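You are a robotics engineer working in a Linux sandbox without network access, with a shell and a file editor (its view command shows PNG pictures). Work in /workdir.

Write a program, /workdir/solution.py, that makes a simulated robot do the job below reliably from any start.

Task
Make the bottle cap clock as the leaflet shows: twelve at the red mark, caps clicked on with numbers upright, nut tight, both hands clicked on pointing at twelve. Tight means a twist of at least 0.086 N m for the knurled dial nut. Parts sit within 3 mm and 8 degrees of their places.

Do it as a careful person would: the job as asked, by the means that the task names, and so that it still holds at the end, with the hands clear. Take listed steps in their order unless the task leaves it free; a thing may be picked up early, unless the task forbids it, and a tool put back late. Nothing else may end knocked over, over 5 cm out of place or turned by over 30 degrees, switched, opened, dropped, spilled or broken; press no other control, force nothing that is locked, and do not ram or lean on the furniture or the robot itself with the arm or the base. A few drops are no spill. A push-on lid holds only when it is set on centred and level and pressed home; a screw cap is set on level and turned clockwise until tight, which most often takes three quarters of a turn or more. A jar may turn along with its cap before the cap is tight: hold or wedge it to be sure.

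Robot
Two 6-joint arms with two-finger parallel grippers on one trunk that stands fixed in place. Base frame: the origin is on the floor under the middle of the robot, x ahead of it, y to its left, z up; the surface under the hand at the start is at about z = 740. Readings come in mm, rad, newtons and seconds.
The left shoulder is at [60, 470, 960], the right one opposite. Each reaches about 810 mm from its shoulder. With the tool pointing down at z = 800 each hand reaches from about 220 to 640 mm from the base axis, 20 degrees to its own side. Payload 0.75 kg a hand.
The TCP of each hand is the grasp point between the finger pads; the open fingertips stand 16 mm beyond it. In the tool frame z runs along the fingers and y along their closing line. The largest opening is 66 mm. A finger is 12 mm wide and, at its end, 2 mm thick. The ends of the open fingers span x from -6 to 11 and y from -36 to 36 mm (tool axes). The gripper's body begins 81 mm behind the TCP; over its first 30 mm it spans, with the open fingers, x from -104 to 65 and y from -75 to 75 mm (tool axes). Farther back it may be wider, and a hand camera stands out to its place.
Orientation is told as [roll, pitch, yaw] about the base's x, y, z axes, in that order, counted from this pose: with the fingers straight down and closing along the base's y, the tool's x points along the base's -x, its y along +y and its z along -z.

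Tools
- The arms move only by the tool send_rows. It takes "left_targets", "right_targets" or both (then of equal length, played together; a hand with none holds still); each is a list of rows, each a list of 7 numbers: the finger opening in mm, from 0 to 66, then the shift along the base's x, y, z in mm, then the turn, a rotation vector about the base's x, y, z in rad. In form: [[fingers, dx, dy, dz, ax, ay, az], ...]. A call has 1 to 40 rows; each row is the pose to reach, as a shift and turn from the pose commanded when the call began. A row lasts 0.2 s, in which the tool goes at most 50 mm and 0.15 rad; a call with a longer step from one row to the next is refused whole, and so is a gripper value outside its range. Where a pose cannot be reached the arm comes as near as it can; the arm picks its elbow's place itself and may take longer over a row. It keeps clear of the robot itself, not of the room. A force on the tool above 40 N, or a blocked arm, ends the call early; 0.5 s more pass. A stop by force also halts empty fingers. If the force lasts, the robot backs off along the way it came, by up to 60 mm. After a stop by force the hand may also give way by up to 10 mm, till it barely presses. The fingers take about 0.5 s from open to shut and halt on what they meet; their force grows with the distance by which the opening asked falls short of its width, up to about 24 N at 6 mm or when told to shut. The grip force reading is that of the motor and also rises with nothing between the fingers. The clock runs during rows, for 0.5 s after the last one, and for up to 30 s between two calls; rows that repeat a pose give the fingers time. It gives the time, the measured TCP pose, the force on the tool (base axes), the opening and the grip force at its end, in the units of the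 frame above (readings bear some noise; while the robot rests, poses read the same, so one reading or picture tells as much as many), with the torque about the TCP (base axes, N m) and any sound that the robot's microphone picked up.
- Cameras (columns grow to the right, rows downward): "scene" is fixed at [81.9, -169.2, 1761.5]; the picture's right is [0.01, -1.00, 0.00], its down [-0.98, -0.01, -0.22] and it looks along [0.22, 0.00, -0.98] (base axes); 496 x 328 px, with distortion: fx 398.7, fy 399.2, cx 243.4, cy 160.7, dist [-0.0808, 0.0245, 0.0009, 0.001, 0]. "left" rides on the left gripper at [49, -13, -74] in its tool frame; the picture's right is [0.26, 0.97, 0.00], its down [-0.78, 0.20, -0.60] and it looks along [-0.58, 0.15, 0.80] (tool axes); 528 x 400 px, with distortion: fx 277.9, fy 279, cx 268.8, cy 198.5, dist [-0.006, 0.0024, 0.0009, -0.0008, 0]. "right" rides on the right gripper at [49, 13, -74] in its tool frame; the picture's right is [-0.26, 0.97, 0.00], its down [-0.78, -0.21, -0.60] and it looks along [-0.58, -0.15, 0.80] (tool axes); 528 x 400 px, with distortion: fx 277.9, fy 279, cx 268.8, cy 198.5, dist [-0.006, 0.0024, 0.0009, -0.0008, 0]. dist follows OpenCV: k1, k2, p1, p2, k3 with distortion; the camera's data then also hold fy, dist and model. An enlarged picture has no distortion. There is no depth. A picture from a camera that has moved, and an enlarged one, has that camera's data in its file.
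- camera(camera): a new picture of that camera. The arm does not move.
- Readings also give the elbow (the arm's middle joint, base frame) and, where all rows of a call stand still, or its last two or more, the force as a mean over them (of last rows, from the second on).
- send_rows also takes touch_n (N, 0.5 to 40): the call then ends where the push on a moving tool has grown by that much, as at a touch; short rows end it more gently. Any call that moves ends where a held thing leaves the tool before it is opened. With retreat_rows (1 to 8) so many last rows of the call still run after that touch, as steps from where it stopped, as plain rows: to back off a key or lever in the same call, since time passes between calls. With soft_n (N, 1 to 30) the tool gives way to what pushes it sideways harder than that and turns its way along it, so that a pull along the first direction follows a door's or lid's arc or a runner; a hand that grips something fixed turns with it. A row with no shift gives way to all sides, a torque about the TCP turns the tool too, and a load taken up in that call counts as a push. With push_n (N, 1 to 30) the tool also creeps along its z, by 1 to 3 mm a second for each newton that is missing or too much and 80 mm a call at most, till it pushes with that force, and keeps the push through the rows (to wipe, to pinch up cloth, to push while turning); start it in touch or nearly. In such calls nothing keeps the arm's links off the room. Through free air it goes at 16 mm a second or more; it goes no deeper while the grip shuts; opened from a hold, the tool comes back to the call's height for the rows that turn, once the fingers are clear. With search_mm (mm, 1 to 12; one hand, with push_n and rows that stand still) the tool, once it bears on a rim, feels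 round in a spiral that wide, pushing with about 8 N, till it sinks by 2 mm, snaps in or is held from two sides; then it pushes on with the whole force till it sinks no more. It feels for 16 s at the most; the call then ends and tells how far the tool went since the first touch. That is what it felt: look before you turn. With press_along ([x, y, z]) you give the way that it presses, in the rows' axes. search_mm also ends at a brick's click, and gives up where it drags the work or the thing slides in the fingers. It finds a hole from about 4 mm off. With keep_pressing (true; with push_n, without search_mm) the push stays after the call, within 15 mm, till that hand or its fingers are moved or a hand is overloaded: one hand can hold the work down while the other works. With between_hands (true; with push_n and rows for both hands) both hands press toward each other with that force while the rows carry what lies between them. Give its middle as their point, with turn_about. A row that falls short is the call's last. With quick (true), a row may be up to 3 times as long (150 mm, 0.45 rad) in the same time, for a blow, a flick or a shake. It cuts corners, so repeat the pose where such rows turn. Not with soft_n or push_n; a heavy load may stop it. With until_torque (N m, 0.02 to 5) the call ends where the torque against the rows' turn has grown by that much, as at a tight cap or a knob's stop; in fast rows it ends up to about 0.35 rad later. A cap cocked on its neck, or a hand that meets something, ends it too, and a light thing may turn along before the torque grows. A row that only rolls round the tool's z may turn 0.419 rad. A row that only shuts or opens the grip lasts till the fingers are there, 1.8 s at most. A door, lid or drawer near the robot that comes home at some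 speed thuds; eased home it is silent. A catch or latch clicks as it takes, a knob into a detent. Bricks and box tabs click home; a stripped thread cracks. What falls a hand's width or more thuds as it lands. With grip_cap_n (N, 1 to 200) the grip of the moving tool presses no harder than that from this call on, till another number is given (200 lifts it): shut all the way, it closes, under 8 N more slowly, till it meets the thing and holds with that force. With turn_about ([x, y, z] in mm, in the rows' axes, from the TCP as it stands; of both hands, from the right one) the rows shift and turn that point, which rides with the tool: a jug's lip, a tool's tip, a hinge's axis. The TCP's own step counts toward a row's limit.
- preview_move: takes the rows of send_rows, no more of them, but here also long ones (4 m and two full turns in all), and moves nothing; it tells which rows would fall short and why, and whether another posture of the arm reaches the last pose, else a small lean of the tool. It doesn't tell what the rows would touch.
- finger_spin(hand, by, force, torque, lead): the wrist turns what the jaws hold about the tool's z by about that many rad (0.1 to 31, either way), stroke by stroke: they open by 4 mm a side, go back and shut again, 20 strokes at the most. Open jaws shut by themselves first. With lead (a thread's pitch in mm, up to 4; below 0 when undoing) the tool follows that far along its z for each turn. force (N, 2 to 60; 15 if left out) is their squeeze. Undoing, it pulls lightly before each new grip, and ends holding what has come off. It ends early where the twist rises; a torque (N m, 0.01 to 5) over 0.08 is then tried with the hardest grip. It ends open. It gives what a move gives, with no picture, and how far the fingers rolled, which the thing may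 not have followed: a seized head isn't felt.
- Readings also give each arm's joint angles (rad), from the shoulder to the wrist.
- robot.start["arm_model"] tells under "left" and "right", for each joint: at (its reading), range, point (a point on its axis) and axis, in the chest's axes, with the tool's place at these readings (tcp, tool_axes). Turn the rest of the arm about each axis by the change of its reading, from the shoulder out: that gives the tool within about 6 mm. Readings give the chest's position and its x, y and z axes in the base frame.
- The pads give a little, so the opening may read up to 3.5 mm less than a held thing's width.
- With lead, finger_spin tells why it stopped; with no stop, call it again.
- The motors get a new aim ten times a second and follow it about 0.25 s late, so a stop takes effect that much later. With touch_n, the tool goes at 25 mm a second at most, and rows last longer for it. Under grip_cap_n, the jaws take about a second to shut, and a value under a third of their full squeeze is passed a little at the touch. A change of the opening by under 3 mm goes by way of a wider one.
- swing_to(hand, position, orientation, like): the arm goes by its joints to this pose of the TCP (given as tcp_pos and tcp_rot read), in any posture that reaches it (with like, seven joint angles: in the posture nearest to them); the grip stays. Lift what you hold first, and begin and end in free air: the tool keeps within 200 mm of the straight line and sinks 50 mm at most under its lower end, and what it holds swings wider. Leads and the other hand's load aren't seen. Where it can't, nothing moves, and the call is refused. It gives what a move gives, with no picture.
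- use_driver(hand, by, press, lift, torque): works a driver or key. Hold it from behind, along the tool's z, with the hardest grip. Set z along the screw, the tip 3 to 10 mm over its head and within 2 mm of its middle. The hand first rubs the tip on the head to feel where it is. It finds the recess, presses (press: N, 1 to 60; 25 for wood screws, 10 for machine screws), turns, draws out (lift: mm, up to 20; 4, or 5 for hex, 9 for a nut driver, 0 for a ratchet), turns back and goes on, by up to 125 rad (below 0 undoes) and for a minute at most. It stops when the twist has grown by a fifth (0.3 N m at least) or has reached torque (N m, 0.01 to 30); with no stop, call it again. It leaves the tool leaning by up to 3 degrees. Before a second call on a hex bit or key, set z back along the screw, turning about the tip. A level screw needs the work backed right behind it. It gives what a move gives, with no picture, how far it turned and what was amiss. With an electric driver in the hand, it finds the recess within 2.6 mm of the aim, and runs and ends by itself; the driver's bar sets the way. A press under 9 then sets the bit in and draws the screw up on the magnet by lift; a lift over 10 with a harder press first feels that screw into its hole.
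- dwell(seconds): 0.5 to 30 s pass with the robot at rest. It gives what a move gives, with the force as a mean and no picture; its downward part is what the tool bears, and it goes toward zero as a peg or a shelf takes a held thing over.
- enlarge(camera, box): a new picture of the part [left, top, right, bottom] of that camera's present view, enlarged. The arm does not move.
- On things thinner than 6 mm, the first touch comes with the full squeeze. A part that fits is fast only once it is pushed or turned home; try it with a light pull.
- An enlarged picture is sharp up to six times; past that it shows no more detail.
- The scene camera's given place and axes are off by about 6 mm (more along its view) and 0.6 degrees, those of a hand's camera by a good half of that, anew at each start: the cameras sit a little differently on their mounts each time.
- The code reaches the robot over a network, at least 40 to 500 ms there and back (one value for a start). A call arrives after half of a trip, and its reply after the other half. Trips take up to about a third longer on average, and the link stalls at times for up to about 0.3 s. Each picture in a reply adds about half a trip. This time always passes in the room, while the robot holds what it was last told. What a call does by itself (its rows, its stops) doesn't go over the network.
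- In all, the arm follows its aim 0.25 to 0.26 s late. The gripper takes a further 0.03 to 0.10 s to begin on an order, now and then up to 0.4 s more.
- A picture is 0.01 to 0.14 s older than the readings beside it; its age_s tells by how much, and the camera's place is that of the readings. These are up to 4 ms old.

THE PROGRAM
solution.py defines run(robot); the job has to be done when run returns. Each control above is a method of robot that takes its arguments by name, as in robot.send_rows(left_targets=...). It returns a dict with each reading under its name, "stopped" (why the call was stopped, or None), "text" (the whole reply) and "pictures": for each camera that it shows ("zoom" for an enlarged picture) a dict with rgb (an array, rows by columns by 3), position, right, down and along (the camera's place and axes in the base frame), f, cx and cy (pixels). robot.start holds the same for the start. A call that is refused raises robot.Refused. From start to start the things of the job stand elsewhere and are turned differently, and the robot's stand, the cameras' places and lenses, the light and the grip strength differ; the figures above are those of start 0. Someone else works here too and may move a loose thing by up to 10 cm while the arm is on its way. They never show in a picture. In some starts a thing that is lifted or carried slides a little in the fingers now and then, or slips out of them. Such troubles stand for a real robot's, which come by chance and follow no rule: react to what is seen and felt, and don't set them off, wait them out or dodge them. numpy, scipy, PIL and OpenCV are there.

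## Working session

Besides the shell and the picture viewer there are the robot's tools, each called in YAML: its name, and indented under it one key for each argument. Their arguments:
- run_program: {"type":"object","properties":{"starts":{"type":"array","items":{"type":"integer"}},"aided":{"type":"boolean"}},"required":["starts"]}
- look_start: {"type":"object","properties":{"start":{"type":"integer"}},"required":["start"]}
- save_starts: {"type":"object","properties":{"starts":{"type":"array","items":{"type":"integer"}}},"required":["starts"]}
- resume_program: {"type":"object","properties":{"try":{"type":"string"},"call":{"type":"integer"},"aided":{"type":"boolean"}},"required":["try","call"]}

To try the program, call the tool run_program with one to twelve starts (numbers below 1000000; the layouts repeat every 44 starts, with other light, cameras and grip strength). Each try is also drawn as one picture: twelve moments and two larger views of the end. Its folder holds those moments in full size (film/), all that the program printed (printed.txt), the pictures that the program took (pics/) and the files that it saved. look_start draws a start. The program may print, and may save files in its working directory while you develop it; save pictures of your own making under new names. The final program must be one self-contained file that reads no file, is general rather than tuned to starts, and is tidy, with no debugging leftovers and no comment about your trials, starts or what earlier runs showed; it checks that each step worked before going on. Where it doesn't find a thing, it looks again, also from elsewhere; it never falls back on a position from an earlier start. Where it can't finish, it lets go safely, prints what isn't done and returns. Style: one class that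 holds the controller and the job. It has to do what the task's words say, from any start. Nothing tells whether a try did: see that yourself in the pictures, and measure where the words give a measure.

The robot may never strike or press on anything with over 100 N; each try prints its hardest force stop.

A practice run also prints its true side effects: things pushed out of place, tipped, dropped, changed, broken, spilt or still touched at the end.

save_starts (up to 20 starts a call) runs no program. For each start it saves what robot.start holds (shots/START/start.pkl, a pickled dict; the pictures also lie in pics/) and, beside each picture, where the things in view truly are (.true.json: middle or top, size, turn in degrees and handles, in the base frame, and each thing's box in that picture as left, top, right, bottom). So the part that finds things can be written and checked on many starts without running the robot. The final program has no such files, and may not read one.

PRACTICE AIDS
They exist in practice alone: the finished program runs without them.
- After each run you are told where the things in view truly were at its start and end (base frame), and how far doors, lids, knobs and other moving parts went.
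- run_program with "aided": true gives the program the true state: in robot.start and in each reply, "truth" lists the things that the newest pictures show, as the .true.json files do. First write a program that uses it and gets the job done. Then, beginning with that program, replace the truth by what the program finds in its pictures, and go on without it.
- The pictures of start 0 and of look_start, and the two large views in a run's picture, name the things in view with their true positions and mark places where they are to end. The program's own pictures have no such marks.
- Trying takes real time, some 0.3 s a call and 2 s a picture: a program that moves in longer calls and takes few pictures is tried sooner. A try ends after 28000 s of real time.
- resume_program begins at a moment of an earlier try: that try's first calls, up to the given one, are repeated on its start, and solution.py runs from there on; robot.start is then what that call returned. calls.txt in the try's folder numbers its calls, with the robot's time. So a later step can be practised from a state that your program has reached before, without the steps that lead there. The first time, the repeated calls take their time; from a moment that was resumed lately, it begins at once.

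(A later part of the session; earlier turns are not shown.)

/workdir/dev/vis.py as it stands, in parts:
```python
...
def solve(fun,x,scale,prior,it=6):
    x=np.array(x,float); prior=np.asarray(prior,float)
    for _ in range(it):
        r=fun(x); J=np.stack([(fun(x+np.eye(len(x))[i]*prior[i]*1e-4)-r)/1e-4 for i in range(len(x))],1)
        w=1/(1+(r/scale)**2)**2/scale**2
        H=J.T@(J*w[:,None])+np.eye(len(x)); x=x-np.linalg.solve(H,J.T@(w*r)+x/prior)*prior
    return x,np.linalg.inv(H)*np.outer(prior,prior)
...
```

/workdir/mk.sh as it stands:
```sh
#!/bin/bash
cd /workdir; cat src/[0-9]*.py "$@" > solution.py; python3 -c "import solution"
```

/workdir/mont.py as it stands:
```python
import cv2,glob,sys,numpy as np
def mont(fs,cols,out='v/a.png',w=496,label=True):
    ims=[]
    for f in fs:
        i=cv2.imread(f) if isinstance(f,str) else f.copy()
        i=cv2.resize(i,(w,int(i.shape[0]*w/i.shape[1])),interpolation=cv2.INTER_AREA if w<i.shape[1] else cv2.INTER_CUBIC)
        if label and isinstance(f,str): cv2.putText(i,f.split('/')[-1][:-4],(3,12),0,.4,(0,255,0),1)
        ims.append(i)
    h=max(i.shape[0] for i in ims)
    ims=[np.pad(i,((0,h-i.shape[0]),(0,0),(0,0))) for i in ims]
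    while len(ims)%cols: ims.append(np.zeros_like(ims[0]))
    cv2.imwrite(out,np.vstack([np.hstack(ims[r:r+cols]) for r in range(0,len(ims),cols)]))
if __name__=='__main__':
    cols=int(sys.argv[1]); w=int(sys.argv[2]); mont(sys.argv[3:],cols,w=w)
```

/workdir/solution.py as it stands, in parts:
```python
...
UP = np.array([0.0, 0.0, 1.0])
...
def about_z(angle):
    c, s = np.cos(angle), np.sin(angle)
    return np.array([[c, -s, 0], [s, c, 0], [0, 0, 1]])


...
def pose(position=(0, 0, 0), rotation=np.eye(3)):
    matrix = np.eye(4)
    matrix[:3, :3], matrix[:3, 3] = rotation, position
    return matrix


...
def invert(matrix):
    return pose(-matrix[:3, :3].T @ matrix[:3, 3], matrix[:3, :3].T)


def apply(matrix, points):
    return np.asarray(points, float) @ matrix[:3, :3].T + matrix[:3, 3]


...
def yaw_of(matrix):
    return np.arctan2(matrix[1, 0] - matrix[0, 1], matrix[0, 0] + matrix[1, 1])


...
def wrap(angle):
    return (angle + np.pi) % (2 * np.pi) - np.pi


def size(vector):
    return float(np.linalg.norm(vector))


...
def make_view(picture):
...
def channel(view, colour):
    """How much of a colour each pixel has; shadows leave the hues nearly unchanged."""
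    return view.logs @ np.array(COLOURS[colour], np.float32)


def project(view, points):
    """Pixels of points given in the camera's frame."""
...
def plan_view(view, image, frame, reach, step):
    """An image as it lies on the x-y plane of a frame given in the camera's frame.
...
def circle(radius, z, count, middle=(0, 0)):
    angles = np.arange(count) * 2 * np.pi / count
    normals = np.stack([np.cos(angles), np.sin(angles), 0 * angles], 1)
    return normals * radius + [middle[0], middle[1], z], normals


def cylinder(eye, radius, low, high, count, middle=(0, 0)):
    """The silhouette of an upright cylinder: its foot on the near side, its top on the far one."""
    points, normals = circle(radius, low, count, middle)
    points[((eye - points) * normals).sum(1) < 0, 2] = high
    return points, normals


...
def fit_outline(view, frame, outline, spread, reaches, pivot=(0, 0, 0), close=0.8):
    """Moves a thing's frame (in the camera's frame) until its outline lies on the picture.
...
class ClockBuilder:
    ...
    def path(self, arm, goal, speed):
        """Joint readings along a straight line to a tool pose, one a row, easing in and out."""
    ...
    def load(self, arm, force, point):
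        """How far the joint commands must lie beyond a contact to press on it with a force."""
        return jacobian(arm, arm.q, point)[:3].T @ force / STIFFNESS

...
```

View /workdir/v/a.png

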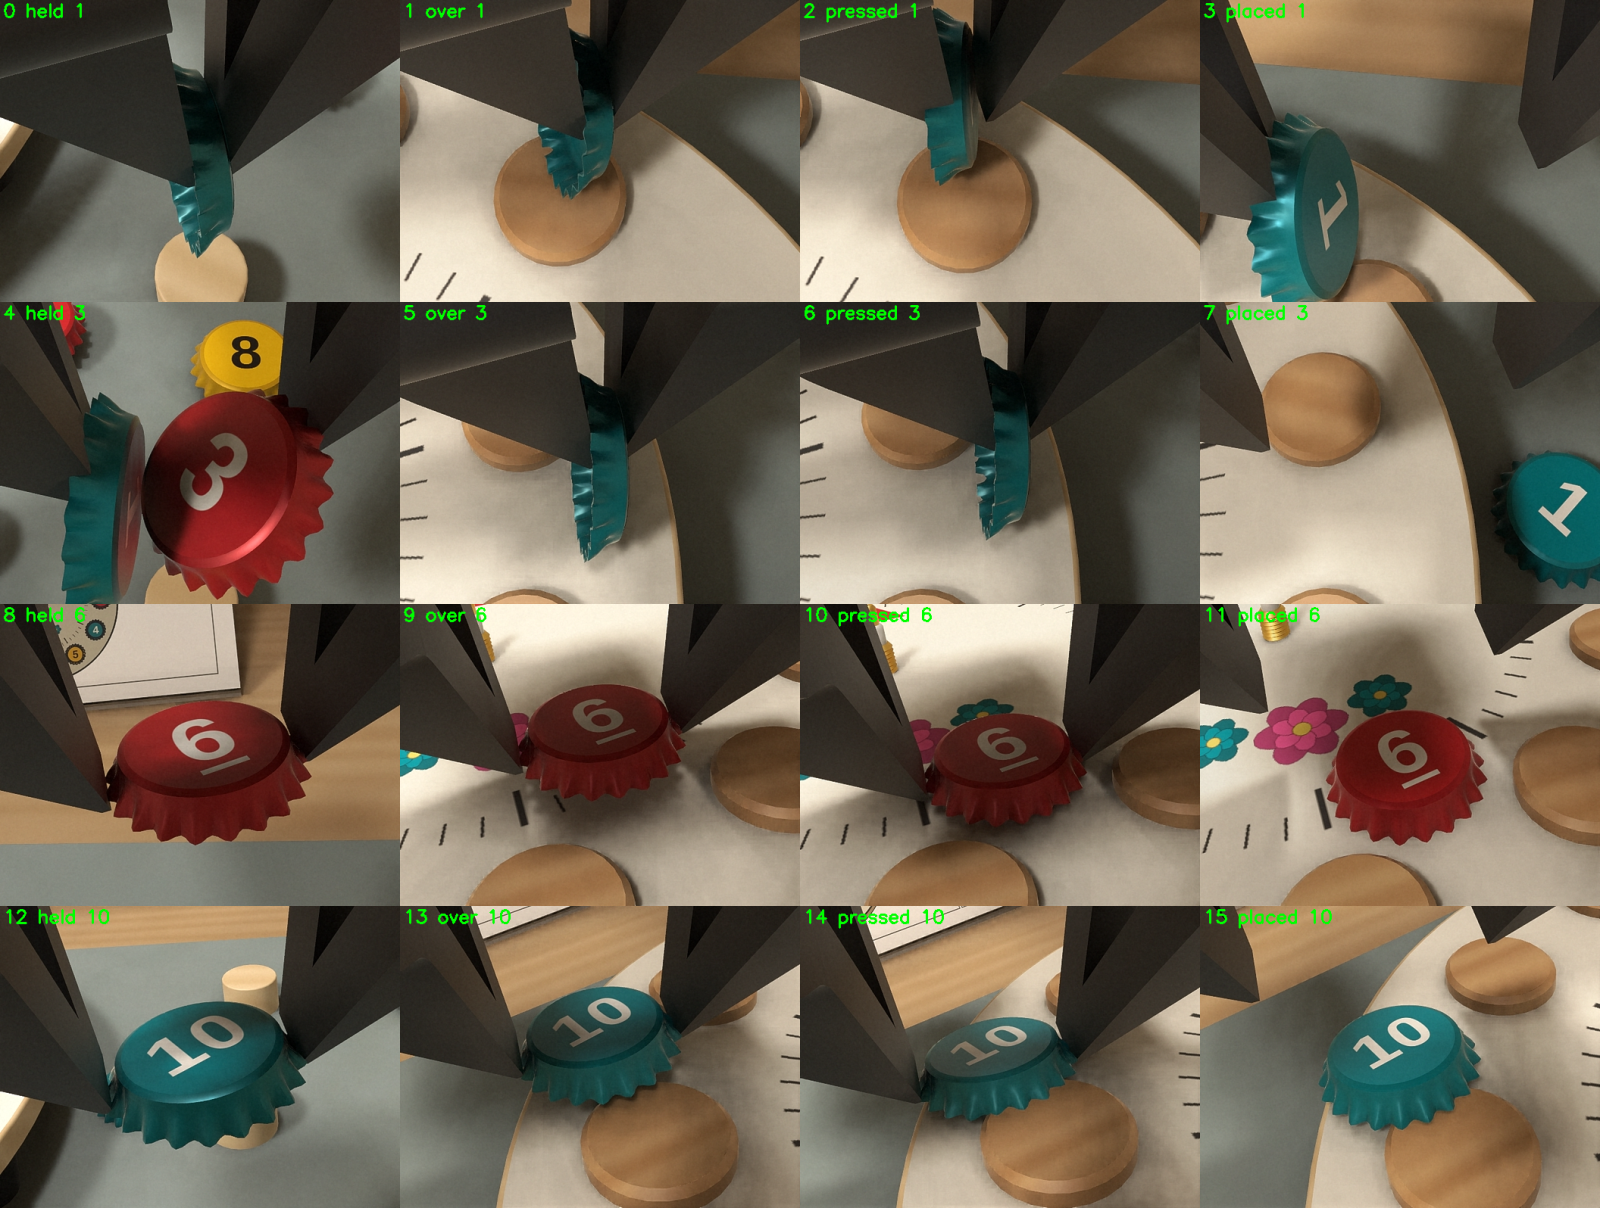

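```bash
cd /workdir && (fc-list 2>/dev/null | head; find / -iname "*.ttf" -o -iname "*.otf" 2>/dev/null | grep -v ^/proc | head); ./mk.sh; cat > dev/b2.py <<'EOF'
import sys; sys.path.insert(0,'/workdir')
import pickle
from solution import *
from mont import mont
np.set_printoptions(precision=2,suppress=True,linewidth=200)
log=pickle.load(open('runs/011_start15/log.pkl','rb'))
# triangulate blob centroids of glyphs
def ray(v,C,px):
    d=np.r_[(px-v.centre)/v.focal,1]; d=C[:3,:3]@d; return C[:3,3],d/size(d)
def tri(rs):
    A=sum(np.eye(3)-np.outer(d,d) for o,d in rs); b=sum((np.eye(3)-np.outer(d,d))@o for o,d in rs); p=np.linalg.solve(A,b)
    return p,[size(np.cross(p-o,d)) for o,d in rs]
def glyph_centroid(e,n):
    v=make_view(e['pic']); col={0:'red',1:'teal',2:'yellow'}[n%3]
    m=(channel(v,col)>.6).astype(np.uint8); k,lab,st,_=cv2.connectedComponentsWithStats(m); b=lab==1+st[1:,4].argmax()
    hole=ndimage.binary_fill_holes(b)&~b; 
    return v,np.array(ndimage.center_of_mass(hole))[::-1]
for n in (1,2):
    rs=[]
    for e in log:
        if e.get('name')==n: v,c=glyph_centroid(e,n); rs.append(ray(v,e['C'],c))
    print(n,*tri(rs),[x['p'] for x in log if x.get('name')==n][0],log[-1]['D'][:3,3])
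EOF
python3 dev/b2.py
```

```text
1 [ 412.41 -205.44  764.31] [0.07752613917609473, 0.12411924775371304, 0.1936319806658144] [ 416. -203.  760.] [418.27 -32.63 776.78]
2 [480.33 133.95 762.94] [0.5731058766980401, 0.19293856056452746, 0.38519124282718736] [483. 142. 760.] [418.27 -32.63 776.78]
```

```bash
cd /workdir && cat > dev/b3.py <<'EOF'
import sys; sys.path.insert(0,'/workdir')
import pickle
from solution import *
from mont import mont
log=pickle.load(open('runs/011_start15/log.pkl','rb'))
ims=[]
for i,z in ((20,764.3),(20,758.3),(19,764.3),(19,758.3)):
    e=log[i]; v=make_view(e['pic']); F=invert(e['C'])@pose([412.4,-205.4,z])
    im,m,t=plan_view(v,e['pic']['rgb'],F,20,.05); im=np.clip(im[::-1,::-1,::-1]*1.5,0,255).astype(np.uint8).copy()
    for r in (12,13,14,15,16): cv2.circle(im,(400,400),r*20,(0,0,255) if r%2 else (0,255,255),1)
    ims.append(im)
mont(ims,2,w=801)
EOF
python3 dev/b3.py
```

```text
(no output)
```

View /workdir/v/a.png

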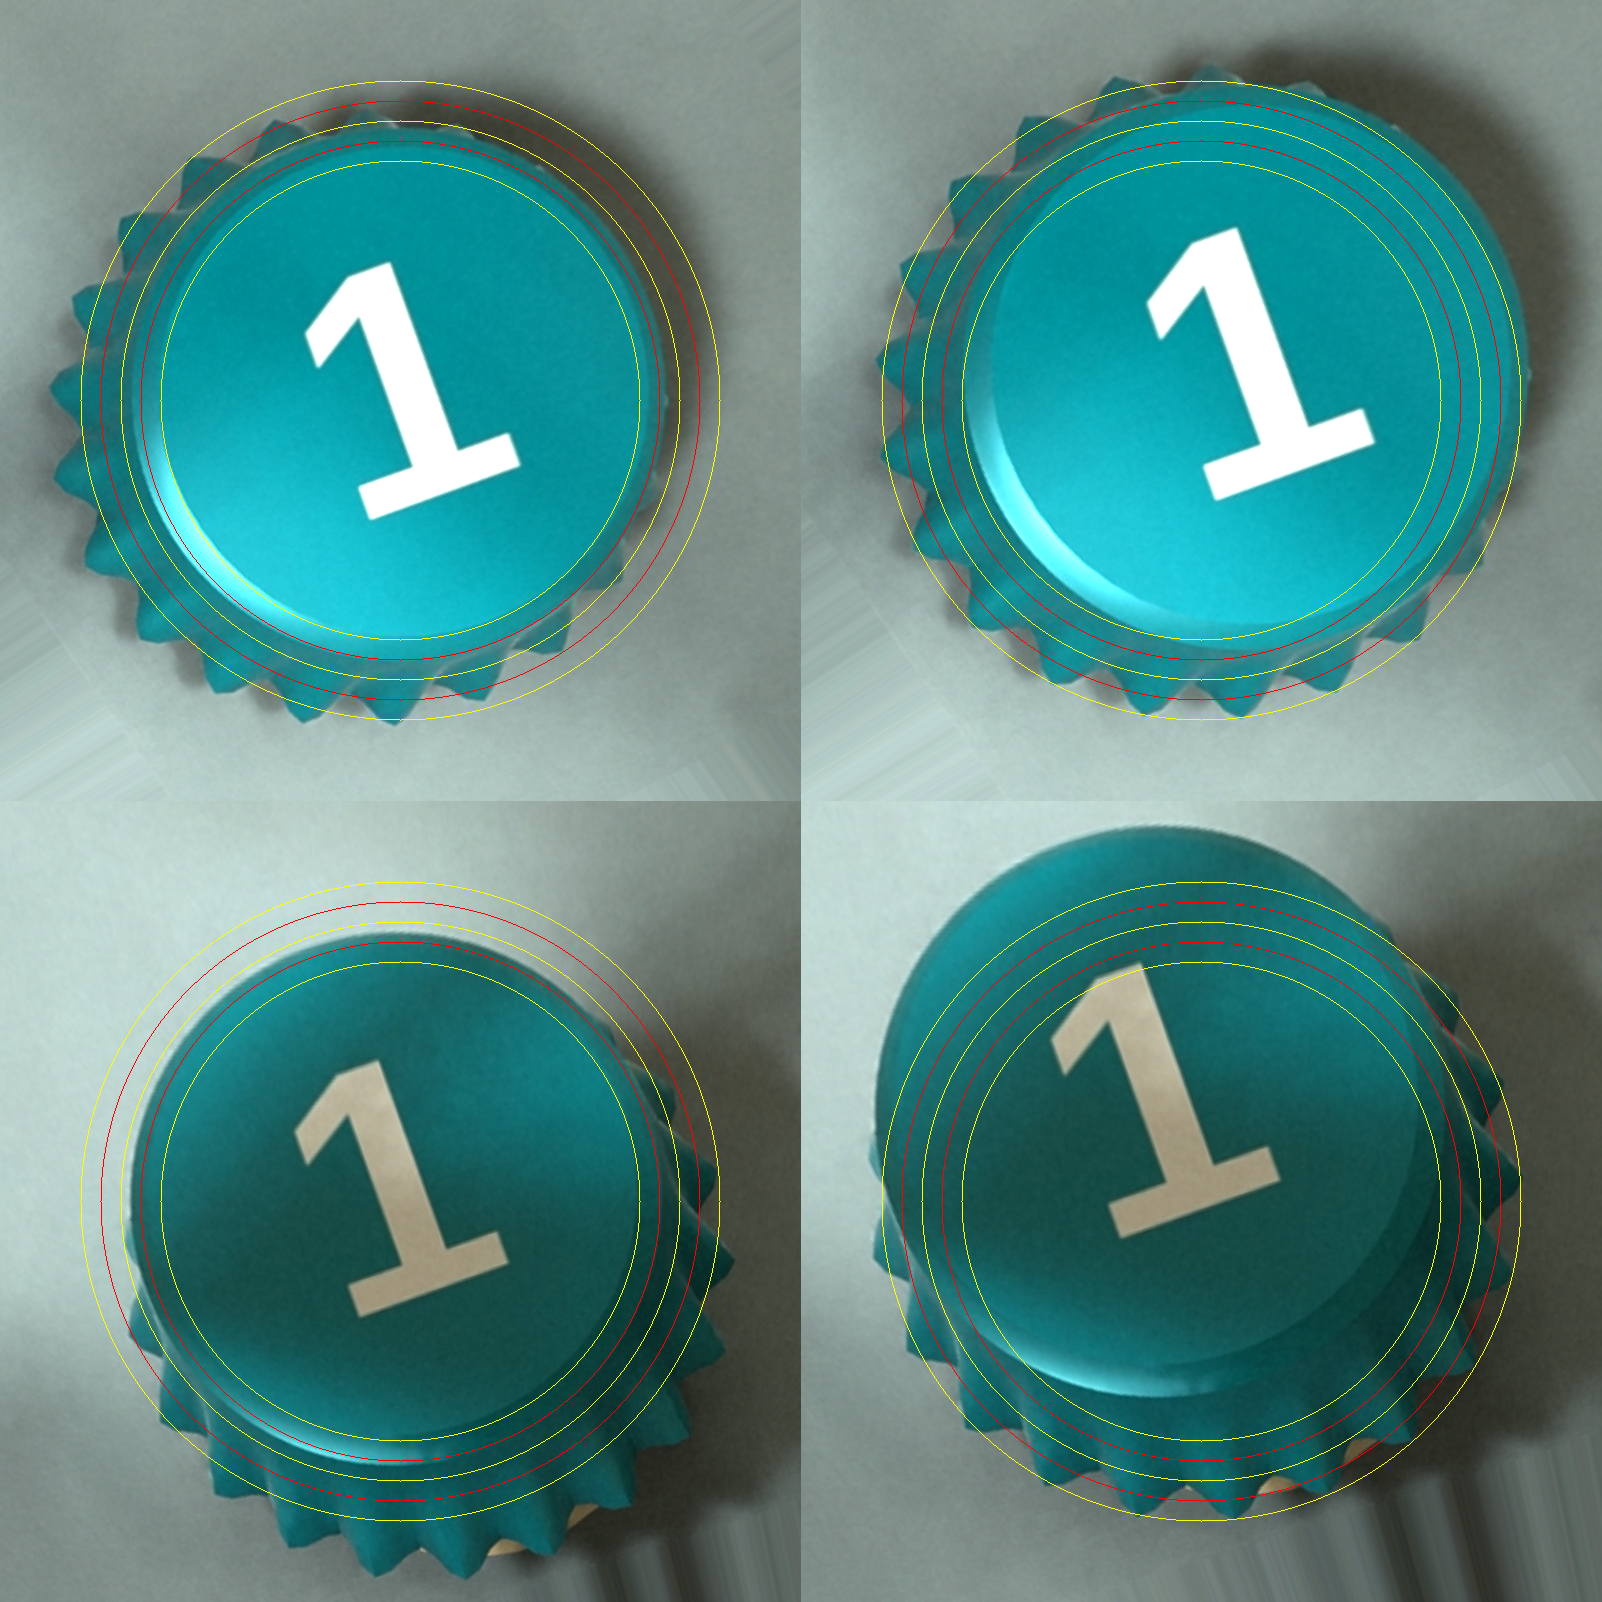

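```bash
cd /workdir && cat > dev/b4.py <<'EOF'
import sys; sys.path.insert(0,'/workdir')
import pickle
from solution import *
from mont import mont
from scipy.optimize import least_squares
np.set_printoptions(precision=2,suppress=True,linewidth=200)
log=pickle.load(open('runs/011_start15/log.pkl','rb'))
YAW={1:20,3:8,6:30,8:12,10:40,11:-8,2:-35,5:-15,9:-25,12:-45,4:55,7:-60}
def body(col,rs=13.5,zs=-.6,rt=15.1,amp=.9):
    a=(np.arange(84)+.5)*2*np.pi/84; a=np.r_[np.arange(21)+.25,np.arange(21)-.25,np.arange(21)+.125,np.arange(21)-.125,np.arange(21)]*2*np.pi/21
    u=np.stack([np.cos(a),np.sin(a),0*a],1); t=np.cross(UP,u); r=rt+amp*np.cos(21*a)
    n=u+t*(amp*21*np.sin(21*a)/r)[:,None]; n/=np.linalg.norm(n,axis=1,keepdims=True); P=u*r[:,None]-6*UP
    S,N=circle(rs,zs,60)
    def f(eye):
        near=((eye-P)*u).sum(1)>0; far=((eye-S)*N).sum(1)<-.45*eye[2]
        return [(P[near],n[near],col),(S[far],N[far],col)]
    return f
out={};ims=[]
for i,e in enumerate(log):
    n=e.get('name')
    if not isinstance(n,int): continue
    col={0:'red',1:'teal',2:'yellow'}[n%3]; v=make_view(e['pic']); z=764.3 if e['arm']=='right' else 763.5
    F=invert(e['C'])@pose([*e['p'][:2],z]); im,m,t=plan_view(v,channel(v,col),F,30,.2)
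    k,lab,st,_=cv2.connectedComponentsWithStats(((im>.6)&m).astype(np.uint8)); b=ndimage.binary_fill_holes(lab==1+st[1:,4].argmax())
    c=t[0]+.2*np.array(ndimage.center_of_mass(b)); F=F@pose([*c,0]); eye=invert(F)[:3,3]; F=F@pose([*(eye[:2]/eye[2]*3),0])
    best=None
    for ph in np.arange(6)/6*2*np.pi/21:
        f=fit_outline(v,F@pose(rotation=about_z(ph)),body(col),[2,2,2,.003,.003,.03],(14,8,4,3,2),close=1.2)
        if best is None or f.hits>best.hits: best=f
    W=e['C']@best.frame; ph=np.degrees(yaw_of(W)-yaw_of(e['D']))-YAW[n]; p=360/21
    print(i,n,best.counts,W[:3,3],'phase',round((ph+p/2)%p-p/2,2),'p',W[:3,3]-e['p'])
    out[i]=(best.frame,n,ph)
    im=e['pic']['rgb'][...,::-1].copy()
    for ed in body(col)(invert(best.frame)[:3,3]):
        for px in project(v,apply(best.frame,ed[0])): cv2.circle(im,tuple(np.round(px*16).astype(int)),16,(255,0,255),-1,cv2.LINE_AA,4)
    ims.append(im)
pickle.dump(out,open('dev/capfit.pkl','wb')); mont(ims[:3]+ims[8:11],3,w=640)
EOF
python3 dev/b4.py
```

```text
2 2 [(5, 22), (1, 8)] [478.46 132.45 763.82] phase 1.48 p [-4.54 -9.55  3.82]
3 2 [(0, 46), (4, 23)] [476.06 136.65 764.86] phase 1.19 p [-6.94 -5.35  4.86]
4 2 [(15, 18), (10, 10)] [481.15 134.58 762.96] phase -4.66 p [-1.85 -7.42  2.96]
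5 4 [(3, 40), (11, 11)] [340.62 133.2  763.58] phase -3.61 p [-2.38 -7.8   3.58]
6 5 [(3, 41), (13, 14)] [480.47 198.57 763.91] phase 6.44 p [-2.53 -8.43  3.91]
7 7 [(5, 36), (1, 13)] [338.99 199.47 763.7 ] phase -8.36 p [-4.01 -6.53  3.7 ]
8 9 [(3, 42), (10, 14)] [409.85 133.33 764.92] phase 6.23 p [-3.15 -7.67  4.92]
9 12 [(5, 37), (1, 13)] [410.22 196.84 764.04] phase 2.78 p [-2.78 -9.16  4.04]
18 1 [(4, 20), (4, 10)] [ 410.99 -202.69  764.23] phase 7.62 p [-5.01  0.31  4.23]
19 1 [(0, 27), (2, 23)] [ 408.73 -206.52  765.59] phase -2.63 p [-7.27 -3.52  5.59]
20 1 [(1, 40), (5, 14)] [ 412.47 -201.88  764.12] phase -8.51 p [-3.53  1.12  4.12]
21 3 [(8, 35), (8, 13)] [ 411.54 -269.69  764.29] phase -0.68 p [-5.46 -1.69  4.29]
22 6 [(4, 40), (10, 14)] [ 482.22 -205.17  764.13] phase -2.02 p [-3.78 -3.17  4.13]
23 8 [(8, 37), (12, 12)] [ 481.81 -269.93  764.24] phase 0.12 p [-5.19 -2.93  4.24]
24 10 [(2, 28), (4, 12)] [ 340.77 -203.16  764.6 ] phase 0.81 p [-5.23 -0.16  4.6 ]
25 11 [(4, 20), (3, 11)] [ 340.01 -267.25  764.21] phase -6.44 p [-6.99  0.75  4.21]
```

View /workdir/v/a.png

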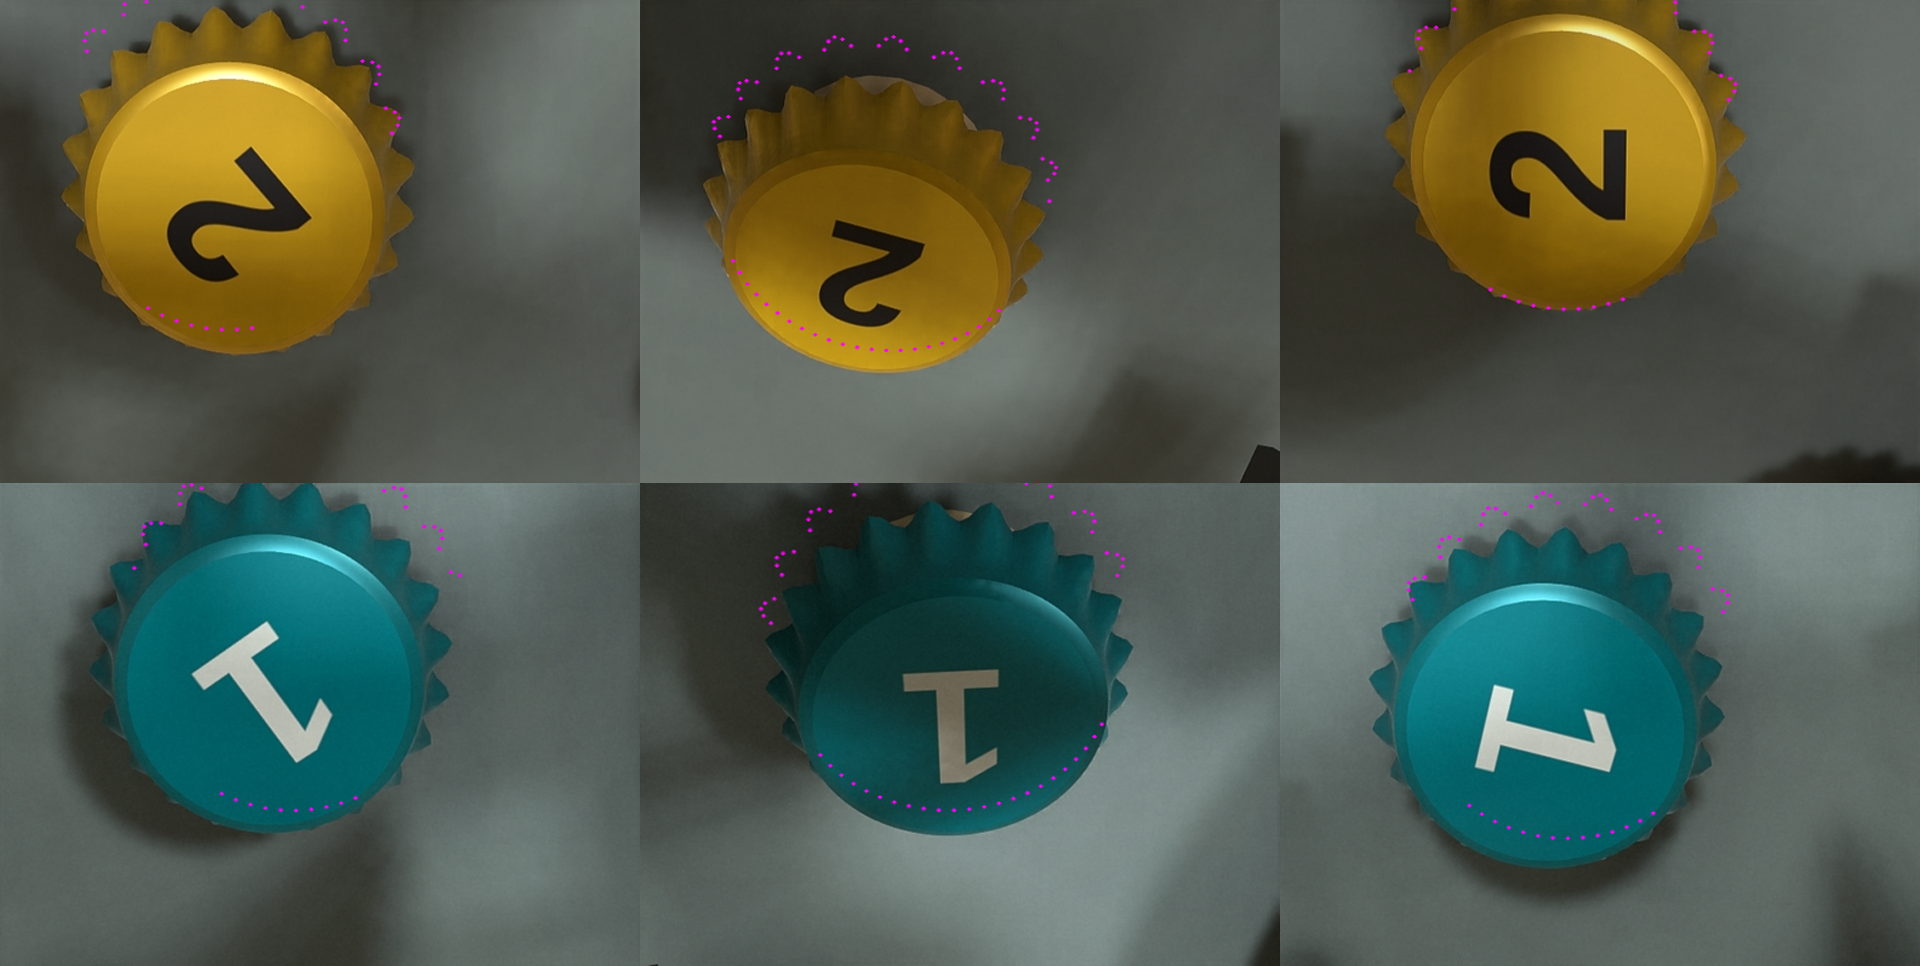

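```bash
cd /workdir && sed -i 's/eye\[:2\]\/eye\[2\]\*3/-eye[:2]\/eye[2]*3/; s/\[2,2,2,.003,.003,.03\]/[2,2,1,.003,.003,.03]/; s/((eye-P)\*u).sum(1)>0/((eye-P)*u).sum(1)>-.3*eye[2]/' dev/b4.py && python3 dev/b4.py
```

```text
2 2 [(64, 66), (0, 11)] [480.73 134.15 764.03] phase -4.27 p [-2.27 -7.85  4.03]
3 2 [(46, 56), (23, 23)] [480.65 133.75 762.58] phase -4.47 p [-2.35 -8.25  2.58]
4 2 [(35, 44), (10, 10)] [481.12 134.46 763.33] phase -4.32 p [-1.88 -7.54  3.33]
5 4 [(55, 65), (12, 12)] [341.37 133.21 763.99] phase -4.42 p [-1.63 -7.79  3.99]
6 5 [(54, 65), (14, 14)] [481.9  198.75 763.1 ] phase -4.43 p [-1.1  -8.25  3.1 ]
7 7 [(57, 65), (13, 13)] [342.01 198.43 764.1 ] phase -4.48 p [-0.99 -7.57  4.1 ]
8 9 [(55, 64), (14, 14)] [411.26 133.48 764.05] phase -4.43 p [-1.74 -7.52  4.05]
9 12 [(49, 65), (14, 14)] [412.06 198.53 763.85] phase -4.45 p [-0.94 -7.47  3.85]
18 1 [(53, 60), (13, 13)] [ 412.29 -205.02  765.09] phase -4.27 p [-3.71 -2.02  5.09]
19 1 [(46, 56), (21, 23)] [ 412.25 -205.31  764.83] phase -4.23 p [-3.75 -2.31  4.83]
20 1 [(57, 65), (15, 15)] [ 412.54 -205.    765.15] phase -4.21 p [-3.46 -2.    5.15]
21 3 [(54, 63), (14, 14)] [ 411.67 -270.14  765.57] phase -4.27 p [-5.33 -2.14  5.57]
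22 6 [(55, 64), (15, 15)] [ 482.26 -205.35  765.64] phase -4.31 p [-3.74 -3.35  5.64]
23 8 [(56, 65), (13, 13)] [ 482.17 -270.48  765.23] phase -4.34 p [-4.83 -3.48  5.23]
24 10 [(57, 66), (12, 12)] [ 342.07 -204.51  764.92] phase -4.31 p [-3.93 -1.51  4.92]
25 11 [(47, 59), (13, 13)] [ 341.55 -269.95  764.97] phase -4.34 p [-5.45 -1.95  4.97]
```

View /workdir/v/a.png

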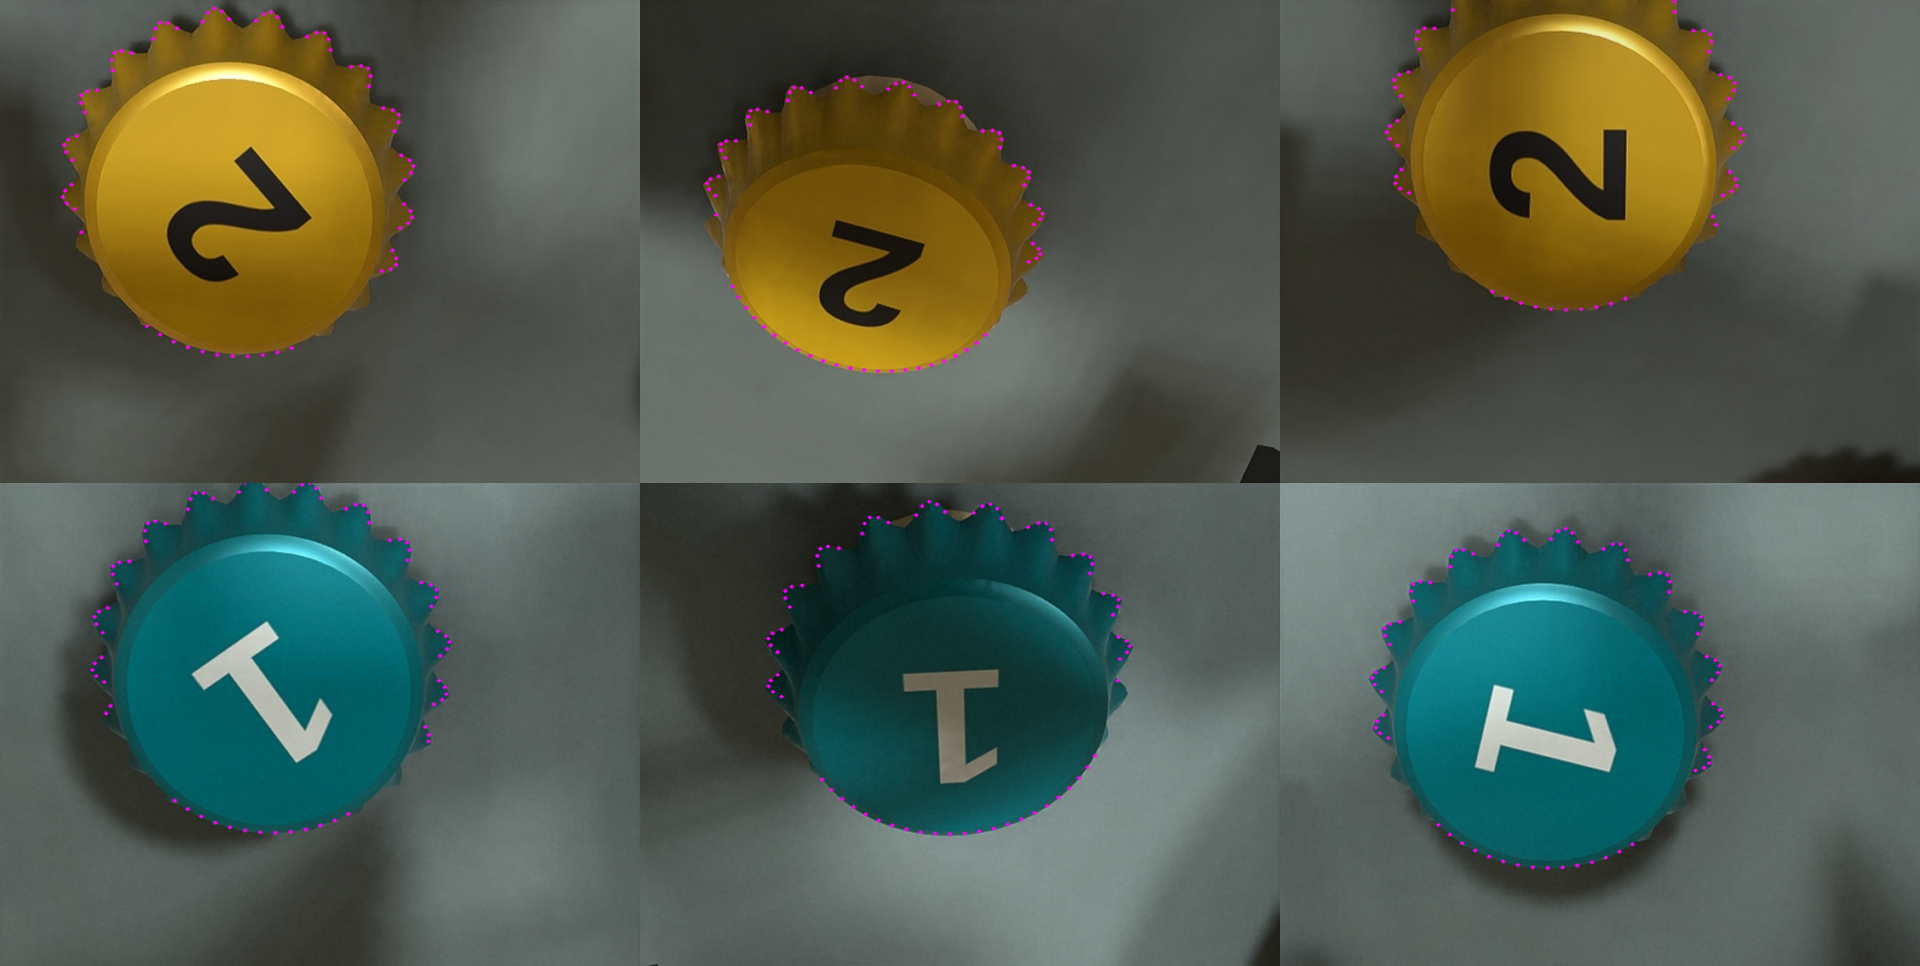

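```bash
cd /workdir && cat > dev/b5.py <<'EOF'
exec(open('dev/b4.py').read().split('out={}')[0])
fits=pickle.load(open('dev/capfit.pkl','rb'))
G={};ims=[]
for i,(F,n,ph) in fits.items():
    if i in(2,3,18,19): continue
    e=log[i]; v=make_view(e['pic']); col={0:'red',1:'teal',2:'yellow'}[n%3]
    F=fit_outline(v,F,body(col,13.55,-.7,15.15,.95),[2,2,2,.003,.003,.03],(6,4,3,2),close=1.2).frame
    k=round((ph+90)/(360/21)); 
    # ph = fitted frame's yaw minus the glyph's; a tooth lies at -90
    F=F@pose(rotation=about_z(-np.radians(-90+k*360/21)))
    print(n,(e['C']@F)[:3,3],np.degrees(yaw_of(e['C']@F)-yaw_of(e['D'])))
    ch={'red':1,'teal':0,'yellow':0}[col]
    raw=cv2.GaussianBlur(e['pic']['rgb'][...,ch].astype(np.float32),(0,0),.6)
    im,m,t=plan_view(v,raw,F,11.5,.02); im=cv2.GaussianBlur(im,(0,0),2)
    if col=='yellow': im=255-im
    hi=cv2.blur(cv2.dilate(im,np.ones((41,41))),(15,15)); lo=cv2.blur(cv2.erode(im,np.ones((41,41))),(15,15))
    X,Y=np.meshgrid(t,t,indexing='ij'); ins=np.hypot(X,Y)<11.3
    th=(np.percentile(im[ins],97)+np.percentile(im[ins],40))/2
    b=np.where(hi-lo>.5*(np.percentile(im[ins],97)-np.percentile(im[ins],40)),im>(hi+lo)/2,im>th)&ins
    cs,h=cv2.findContours(b.astype(np.uint8),cv2.RETR_CCOMP,cv2.CHAIN_APPROX_NONE)
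    L=[]
    for c,hh in zip(cs,h[0]):
        if cv2.contourArea(c)<2000: continue
        p=np.c_[t[c[:,0,1]],t[c[:,0,0]]]; L.append((p,hh[3]>=0)); print('   ',hh[3]>=0,'x',p[:,0].min().round(2),p[:,0].max().round(2),'y',p[:,1].min().round(2),p[:,1].max().round(2))
    G[n]=L; ims.append(cv2.cvtColor((b[::-1,::-1]*255).astype(np.uint8),cv2.COLOR_GRAY2BGR))
pickle.dump(G,open('dev/glyph.pkl','wb')); mont(ims,6,w=250)
EOF
python3 dev/b5.py
```

```text
2 [481.22 134.62 762.91] -35.164832775679
    False x -5.36 6.46 y -3.76 4.36
4 [341.54 133.23 763.64] 54.85326220481392
    False x -5.28 6.42 y -4.74 4.34
    True x -1.12 3.98 y -0.98 2.3
5 [482.11 198.77 762.7 ] -15.08537750329089
    False x -5.34 6.46 y -4.12 4.22
7 [342.19 198.46 763.76] -60.173983592371854
    False x -5.36 6.34 y -3.74 4.24
9 [411.43 133.5  763.75] -25.16055344669028
    False x -5.36 6.6 y -3.92 4.24
    True x 0.54 4.82 y -1.48 1.9
    False x -8.24 -7.04 y -3.72 3.8
12 [412.21 198.54 763.6 ] -45.170247439127444
    False x -4.32 5.56 y 0.6 7.3
    False x -4.32 5.72 y -7.24 -0.32
1 [ 412.62 -205.14  764.87] 20.058033460097487
    False x -5.42 6.32 y -4.42 3.5
3 [ 411.81 -270.19  765.31] 8.025483839446744
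    False x -5.4 6.6 y -4.14 4.22
6 [ 482.41 -205.4   765.38] 29.99537914417803
    False x -5.44 6.54 y -4.2 3.98
    True x -3.66 0.54 y -1.86 1.52
    False x -8.32 -7.1 y -3.96 3.58
8 [ 482.32 -270.52  764.94] 11.980965265832939
    False x -5.38 6.6 y -4.24 4.08
    True x 1.68 5.04 y -1.6 1.48
    True x -3.82 0.12 y -1.86 1.74
10 [ 342.22 -204.56  764.59] 39.988449301564906
    False x -4.4 5.54 y 0.24 6.98
    False x -4.56 5.72 y -7.62 -0.74
    True x -2.9 4.08 y -5.6 -2.74
11 [ 341.69 -270.    764.71] -7.976965461553751
    False x -4.24 5.64 y -7.62 -0.96
    False x -4.26 5.62 y 0.42 7.08
```

View /workdir/v/a.png

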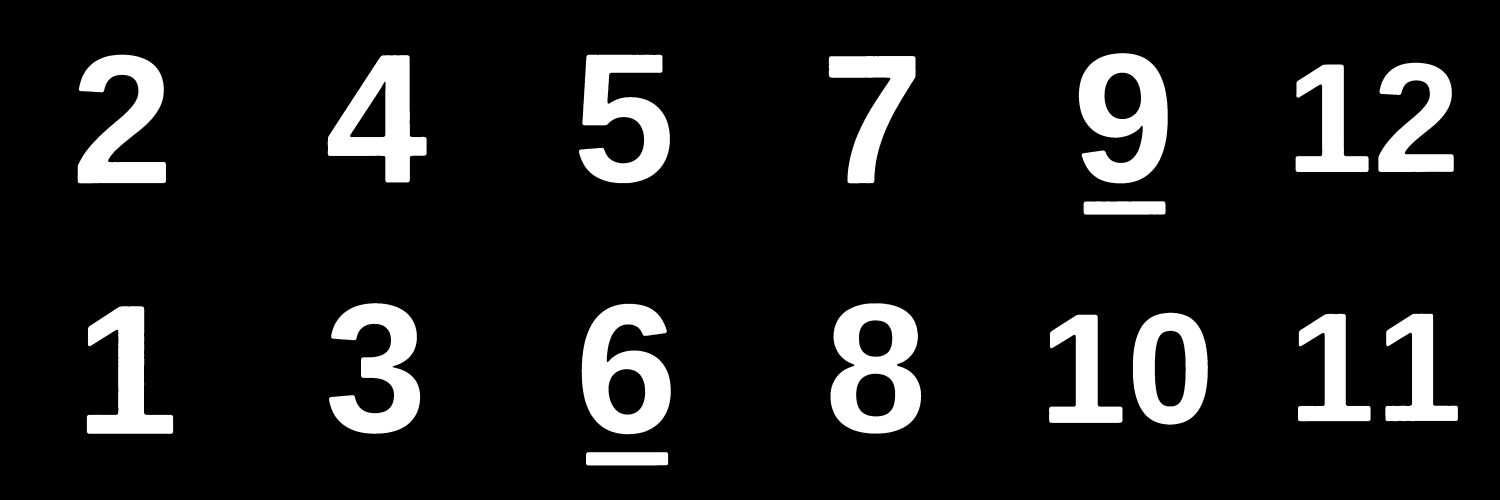

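```bash
cd /workdir && cat > dev/b6.py <<'EOF'
import pickle,numpy as np,cv2,textwrap
G=pickle.load(open('dev/glyph.pkl','rb'))
def simp(p,hole):
    a=cv2.contourArea(p.astype(np.float32),True)
    if (a<0)!=hole: p=p[::-1]
    q=cv2.approxPolyDP(p.astype(np.float32)[:,None],.085,True)[:,0]
    idx=[int(np.argmin(np.hypot(*(p-v).T))) for v in q]; lines=[]
    for i,j in zip(idx,idx[1:]+idx[:1]):
        s=p[np.arange(i,j+(len(p) if j<i else 0)+1)%len(p)]; L=np.hypot(*(s[-1]-s[0]))
        if L<.3: continue
        if L>2.5: s=s[10:-10]
        m=s.mean(0); n=np.linalg.svd(s-m)[2][1]; lines.append((n,n@m,s[0],s[-1]))
    out=[]
    for (n1,c1,_,e1),(n2,c2,s2,_) in zip(lines[-1:]+lines[:-1],lines):
        A=np.array([n1,n2]); g=(e1+s2)/2; out.append(g+np.linalg.solve(A.T@A+.003*np.eye(2),A.T@(np.array([c1,c2])-A@g)))
    return np.array(out)
D={}
for n in range(1,10):
    L=[(p,h) for p,h in G[n] if p[:,0].max()>-6]
    dy=-.1 if n in(2,4,5,7,9) else .1
    D[n]=[simp(p+[0,dy],h) for p,h in sorted(L,key=lambda x:x[1])]
D[0]=[simp((p-[.17,-4.15])/.845,h) for p,h in G[10] if p[:,1].max()<0]
s='DIGITS = (\n'
for n in range(10):
    t=' / '.join(' '.join(f'{round(x*20)},{round(y*20)}' for x,y in p) for p in D[n])
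    ls=textwrap.wrap(t,102,break_on_hyphens=False)
    s+='\n'.join('    "'+l+(' "' if k<len(ls)-1 else '",') for k,l in enumerate(ls))+'\n'
s+=')\n'; open('dev/digits.txt','w').write(s); print(s)
EOF
python3 dev/b6.py; cat > dev/b7.py <<'EOF'
import sys; sys.path.insert(0,'/workdir')
import pickle
from solution import *
from mont import mont
from scipy.optimize import least_squares
np.set_printoptions(precision=2,suppress=True,linewidth=200)
log=pickle.load(open('runs/011_start15/log.pkl','rb'))
def grid(e,W,R,rs=(),step=None,gain=1.4):
    v=make_view(e['pic']); st=R/300; im,m,t=plan_view(v,e['pic']['rgb'],invert(e['C'])@W,R,st); im=np.clip(im[::-1,::-1,::-1]*gain,0,255).astype(np.uint8).copy()
    for r in rs: cv2.circle(im,(300*16,300*16),round(r/st*16),(0,0,255),1,cv2.LINE_AA,4)
    return im
def best(e,p,col,Ro,H,Ri):
    v=make_view(e['pic']); F=invert(e['C'])@pose(p); b=None
    for dx in (-3,0,3):
      for dy in (-3,0,3):
        f=fit_outline(v,F@pose([dx,dy,0]),lambda eye:[(*cylinder(eye,Ro,-H,0,60),col)],[3,3,2,.003,.003,1e-6],(30,20,12,6,3,2),close=1.2)
        if b is None or f.hits>b.hits: b=f
    return e['C']@b.frame,b
ims=[]
for i,p,col,Ro,H,Ri in [(k,[396,266,759.3],'yellow',8,2,4.2) for k in (10,11,12)]+[(k,[466,266,761.3],'yellow',9.85,6,4.3) for k in (13,14,15)]+[(k,[351,-338,764],'dark',8,5,2.6) for k in (27,29)]+[(k,[446,-338,764],'blue',8,5,1.6) for k in (31,33,35)]:
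    W,f=best(log[i],p,col,Ro,H,Ri); print(i,W[:3,3],f.counts); ims.append(grid(log[i],W,13,(Ro,Ri),gain=1.4 if col!='dark' else 2.2))
mont(ims,4,w=480)
EOF
python3 dev/b7.py
```

```text
DIGITS = (
    "-112,-3 -109,-24 -103,-38 -95,-50 -78,-64 -46,-77 -16,-81 20,-82 62,-78 87,-70 103,-62 116,-50 124,-38 "
    "130,-20 132,2 129,23 122,40 111,55 95,66 75,74 48,80 -8,81 -49,75 -71,67 -88,56 -100,44 -106,31 "
    "-111,16 / -73,-6 -71,12 -63,22 -47,29 -18,33 29,34 68,29 87,19 93,2 90,-14 82,-24 63,-31 34,-34 "
    "-15,-34 -48,-29 -63,-23 -69,-15",
    "-108,-87 -74,-86 -74,-33 127,-33 126,12 88,70 51,70 86,14 -74,14 -74,72 -108,72",
    "-107,85 -107,-77 -68,-77 -68,24 -67,30 -58,25 -44,13 4,-45 24,-61 41,-70 61,-74 86,-71 105,-61 120,-43 "
    "129,-13 128,27 116,56 96,73 76,81 63,83 60,38 77,32 87,24 92,12 93,-2 89,-14 82,-22 72,-26 58,-27 "
    "46,-23 29,-11 -19,44 -49,71 -74,85",
    "-108,-9 -104,-34 -95,-53 -83,-67 -64,-78 -36,-82 -13,-75 5,-58 15,-30 26,-54 39,-67 55,-74 77,-75 "
    "102,-68 120,-49 131,-21 132,15 125,43 111,64 90,78 67,84 64,38 83,31 90,22 94,9 93,-10 84,-23 69,-28 "
    "57,-27 47,-24 39,-17 34,-5 32,27 -5,28 -6,-6 -13,-23 -27,-32 -40,-33 -54,-30 -63,-23 -69,-14 -71,8 "
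    "-64,26 -54,35 -37,41 -41,89 -75,77 -95,56 -107,27",
    "-106,-66 -57,-66 -56,-97 -22,-97 -23,-66 128,-65 128,-14 -22,84 -57,85 -57,-21 -105,-21 / -22,46 "
    "81,-21 -22,-21",
    "-99,-43 -81,-66 -58,-80 -34,-85 -11,-84 6,-80 19,-74 33,-63 43,-49 49,-32 52,-1 39,31 92,27 96,25 "
    "96,-71 129,-71 129,69 0,76 0,34 14,13 14,-11 7,-24 -3,-32 -16,-37 -35,-37 -55,-31 -64,-22 -69,-11 "
    "-71,4 -67,21 -58,31 -42,38 -46,84 -64,78 -78,71 -90,59 -99,44 -105,26 -107,-9",
    "-109,-9 -104,-35 -95,-52 -86,-63 -73,-72 -54,-80 -24,-83 -1,-79 16,-71 31,-59 41,-41 45,-20 44,1 38,18 "
    "22,36 46,34 69,29 82,21 90,11 94,0 92,-15 86,-25 72,-33 78,-77 106,-64 122,-48 129,-27 131,1 128,20 "
    "120,38 107,53 93,63 75,72 45,80 -7,82 -48,76 -71,66 -86,55 -96,44 -104,28 -108,11 / -73,-9 -73,5 "
    "-66,18 -52,28 -36,32 -19,33 -4,28 6,17 11,4 10,-11 4,-23 -6,-31 -21,-35 -41,-35 -58,-30 -68,-21",
    "-107,48 -107,9 -106,0 -66,-3 -20,-16 27,-38 89,-77 127,-76 126,83 92,83 87,80 88,-24 86,-32 29,6 "
    "-20,32 -64,45 -94,49",
    "-108,-13 -102,-39 -93,-58 -80,-71 -60,-81 -31,-83 -7,-75 8,-61 18,-37 29,-58 43,-70 63,-77 85,-76 "
    "106,-67 117,-55 125,-41 132,-12 131,21 126,40 117,56 105,68 90,76 69,79 49,75 30,61 18,39 8,61 -6,75 "
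    "-26,83 -54,83 -79,73 -96,54 -107,25 / 36,-13 33,-3 35,14 42,24 51,29 63,32 81,31 92,25 99,16 101,3 "
    "99,-13 92,-23 83,-28 69,-30 53,-29 42,-23 / -75,-14 -77,4 -74,16 -69,26 -58,34 -41,37 -21,35 -8,29 "
    "0,17 3,4 1,-15 -7,-27 -16,-33 -30,-36 -54,-34 -67,-27",
    "-108,-1 -104,-22 -96,-39 -83,-54 -69,-63 -50,-72 -23,-79 29,-81 71,-75 94,-66 109,-56 121,-42 129,-25 "
    "133,8 125,42 111,63 96,73 80,80 52,83 25,79 6,71 -9,59 -18,44 -23,23 -22,3 -15,-18 0,-35 -23,-34 "
    "-45,-28 -59,-20 -68,-8 -70,3 -69,18 -62,28 -47,36 -53,79 -79,69 -97,51 -106,29 / 11,-2 12,12 17,23 "
    "30,32 47,36 65,35 81,30 91,21 97,7 94,-11 85,-22 73,-28 54,-32 37,-31 23,-24 15,-14",
)

10 [397.92 266.76 759.46] [(54, 60)]
11 [397.3  266.58 758.45] [(56, 60)]
12 [397.93 267.48 759.52] [(54, 60)]
13 [467.63 267.07 761.02] [(33, 60)]
14 [467.38 266.19 760.44] [(41, 60)]
15 [467.74 267.8  760.73] [(31, 52)]
27 [ 350.97 -338.    765.32] [(29, 50)]
29 [ 351.63 -337.64  765.76] [(41, 60)]
31 [ 446.38 -338.29  765.84] [(42, 52)]
33 [ 445.36 -339.1   765.35] [(36, 43)]
35 [ 446.65 -337.76  766.16] [(48, 60)]
```

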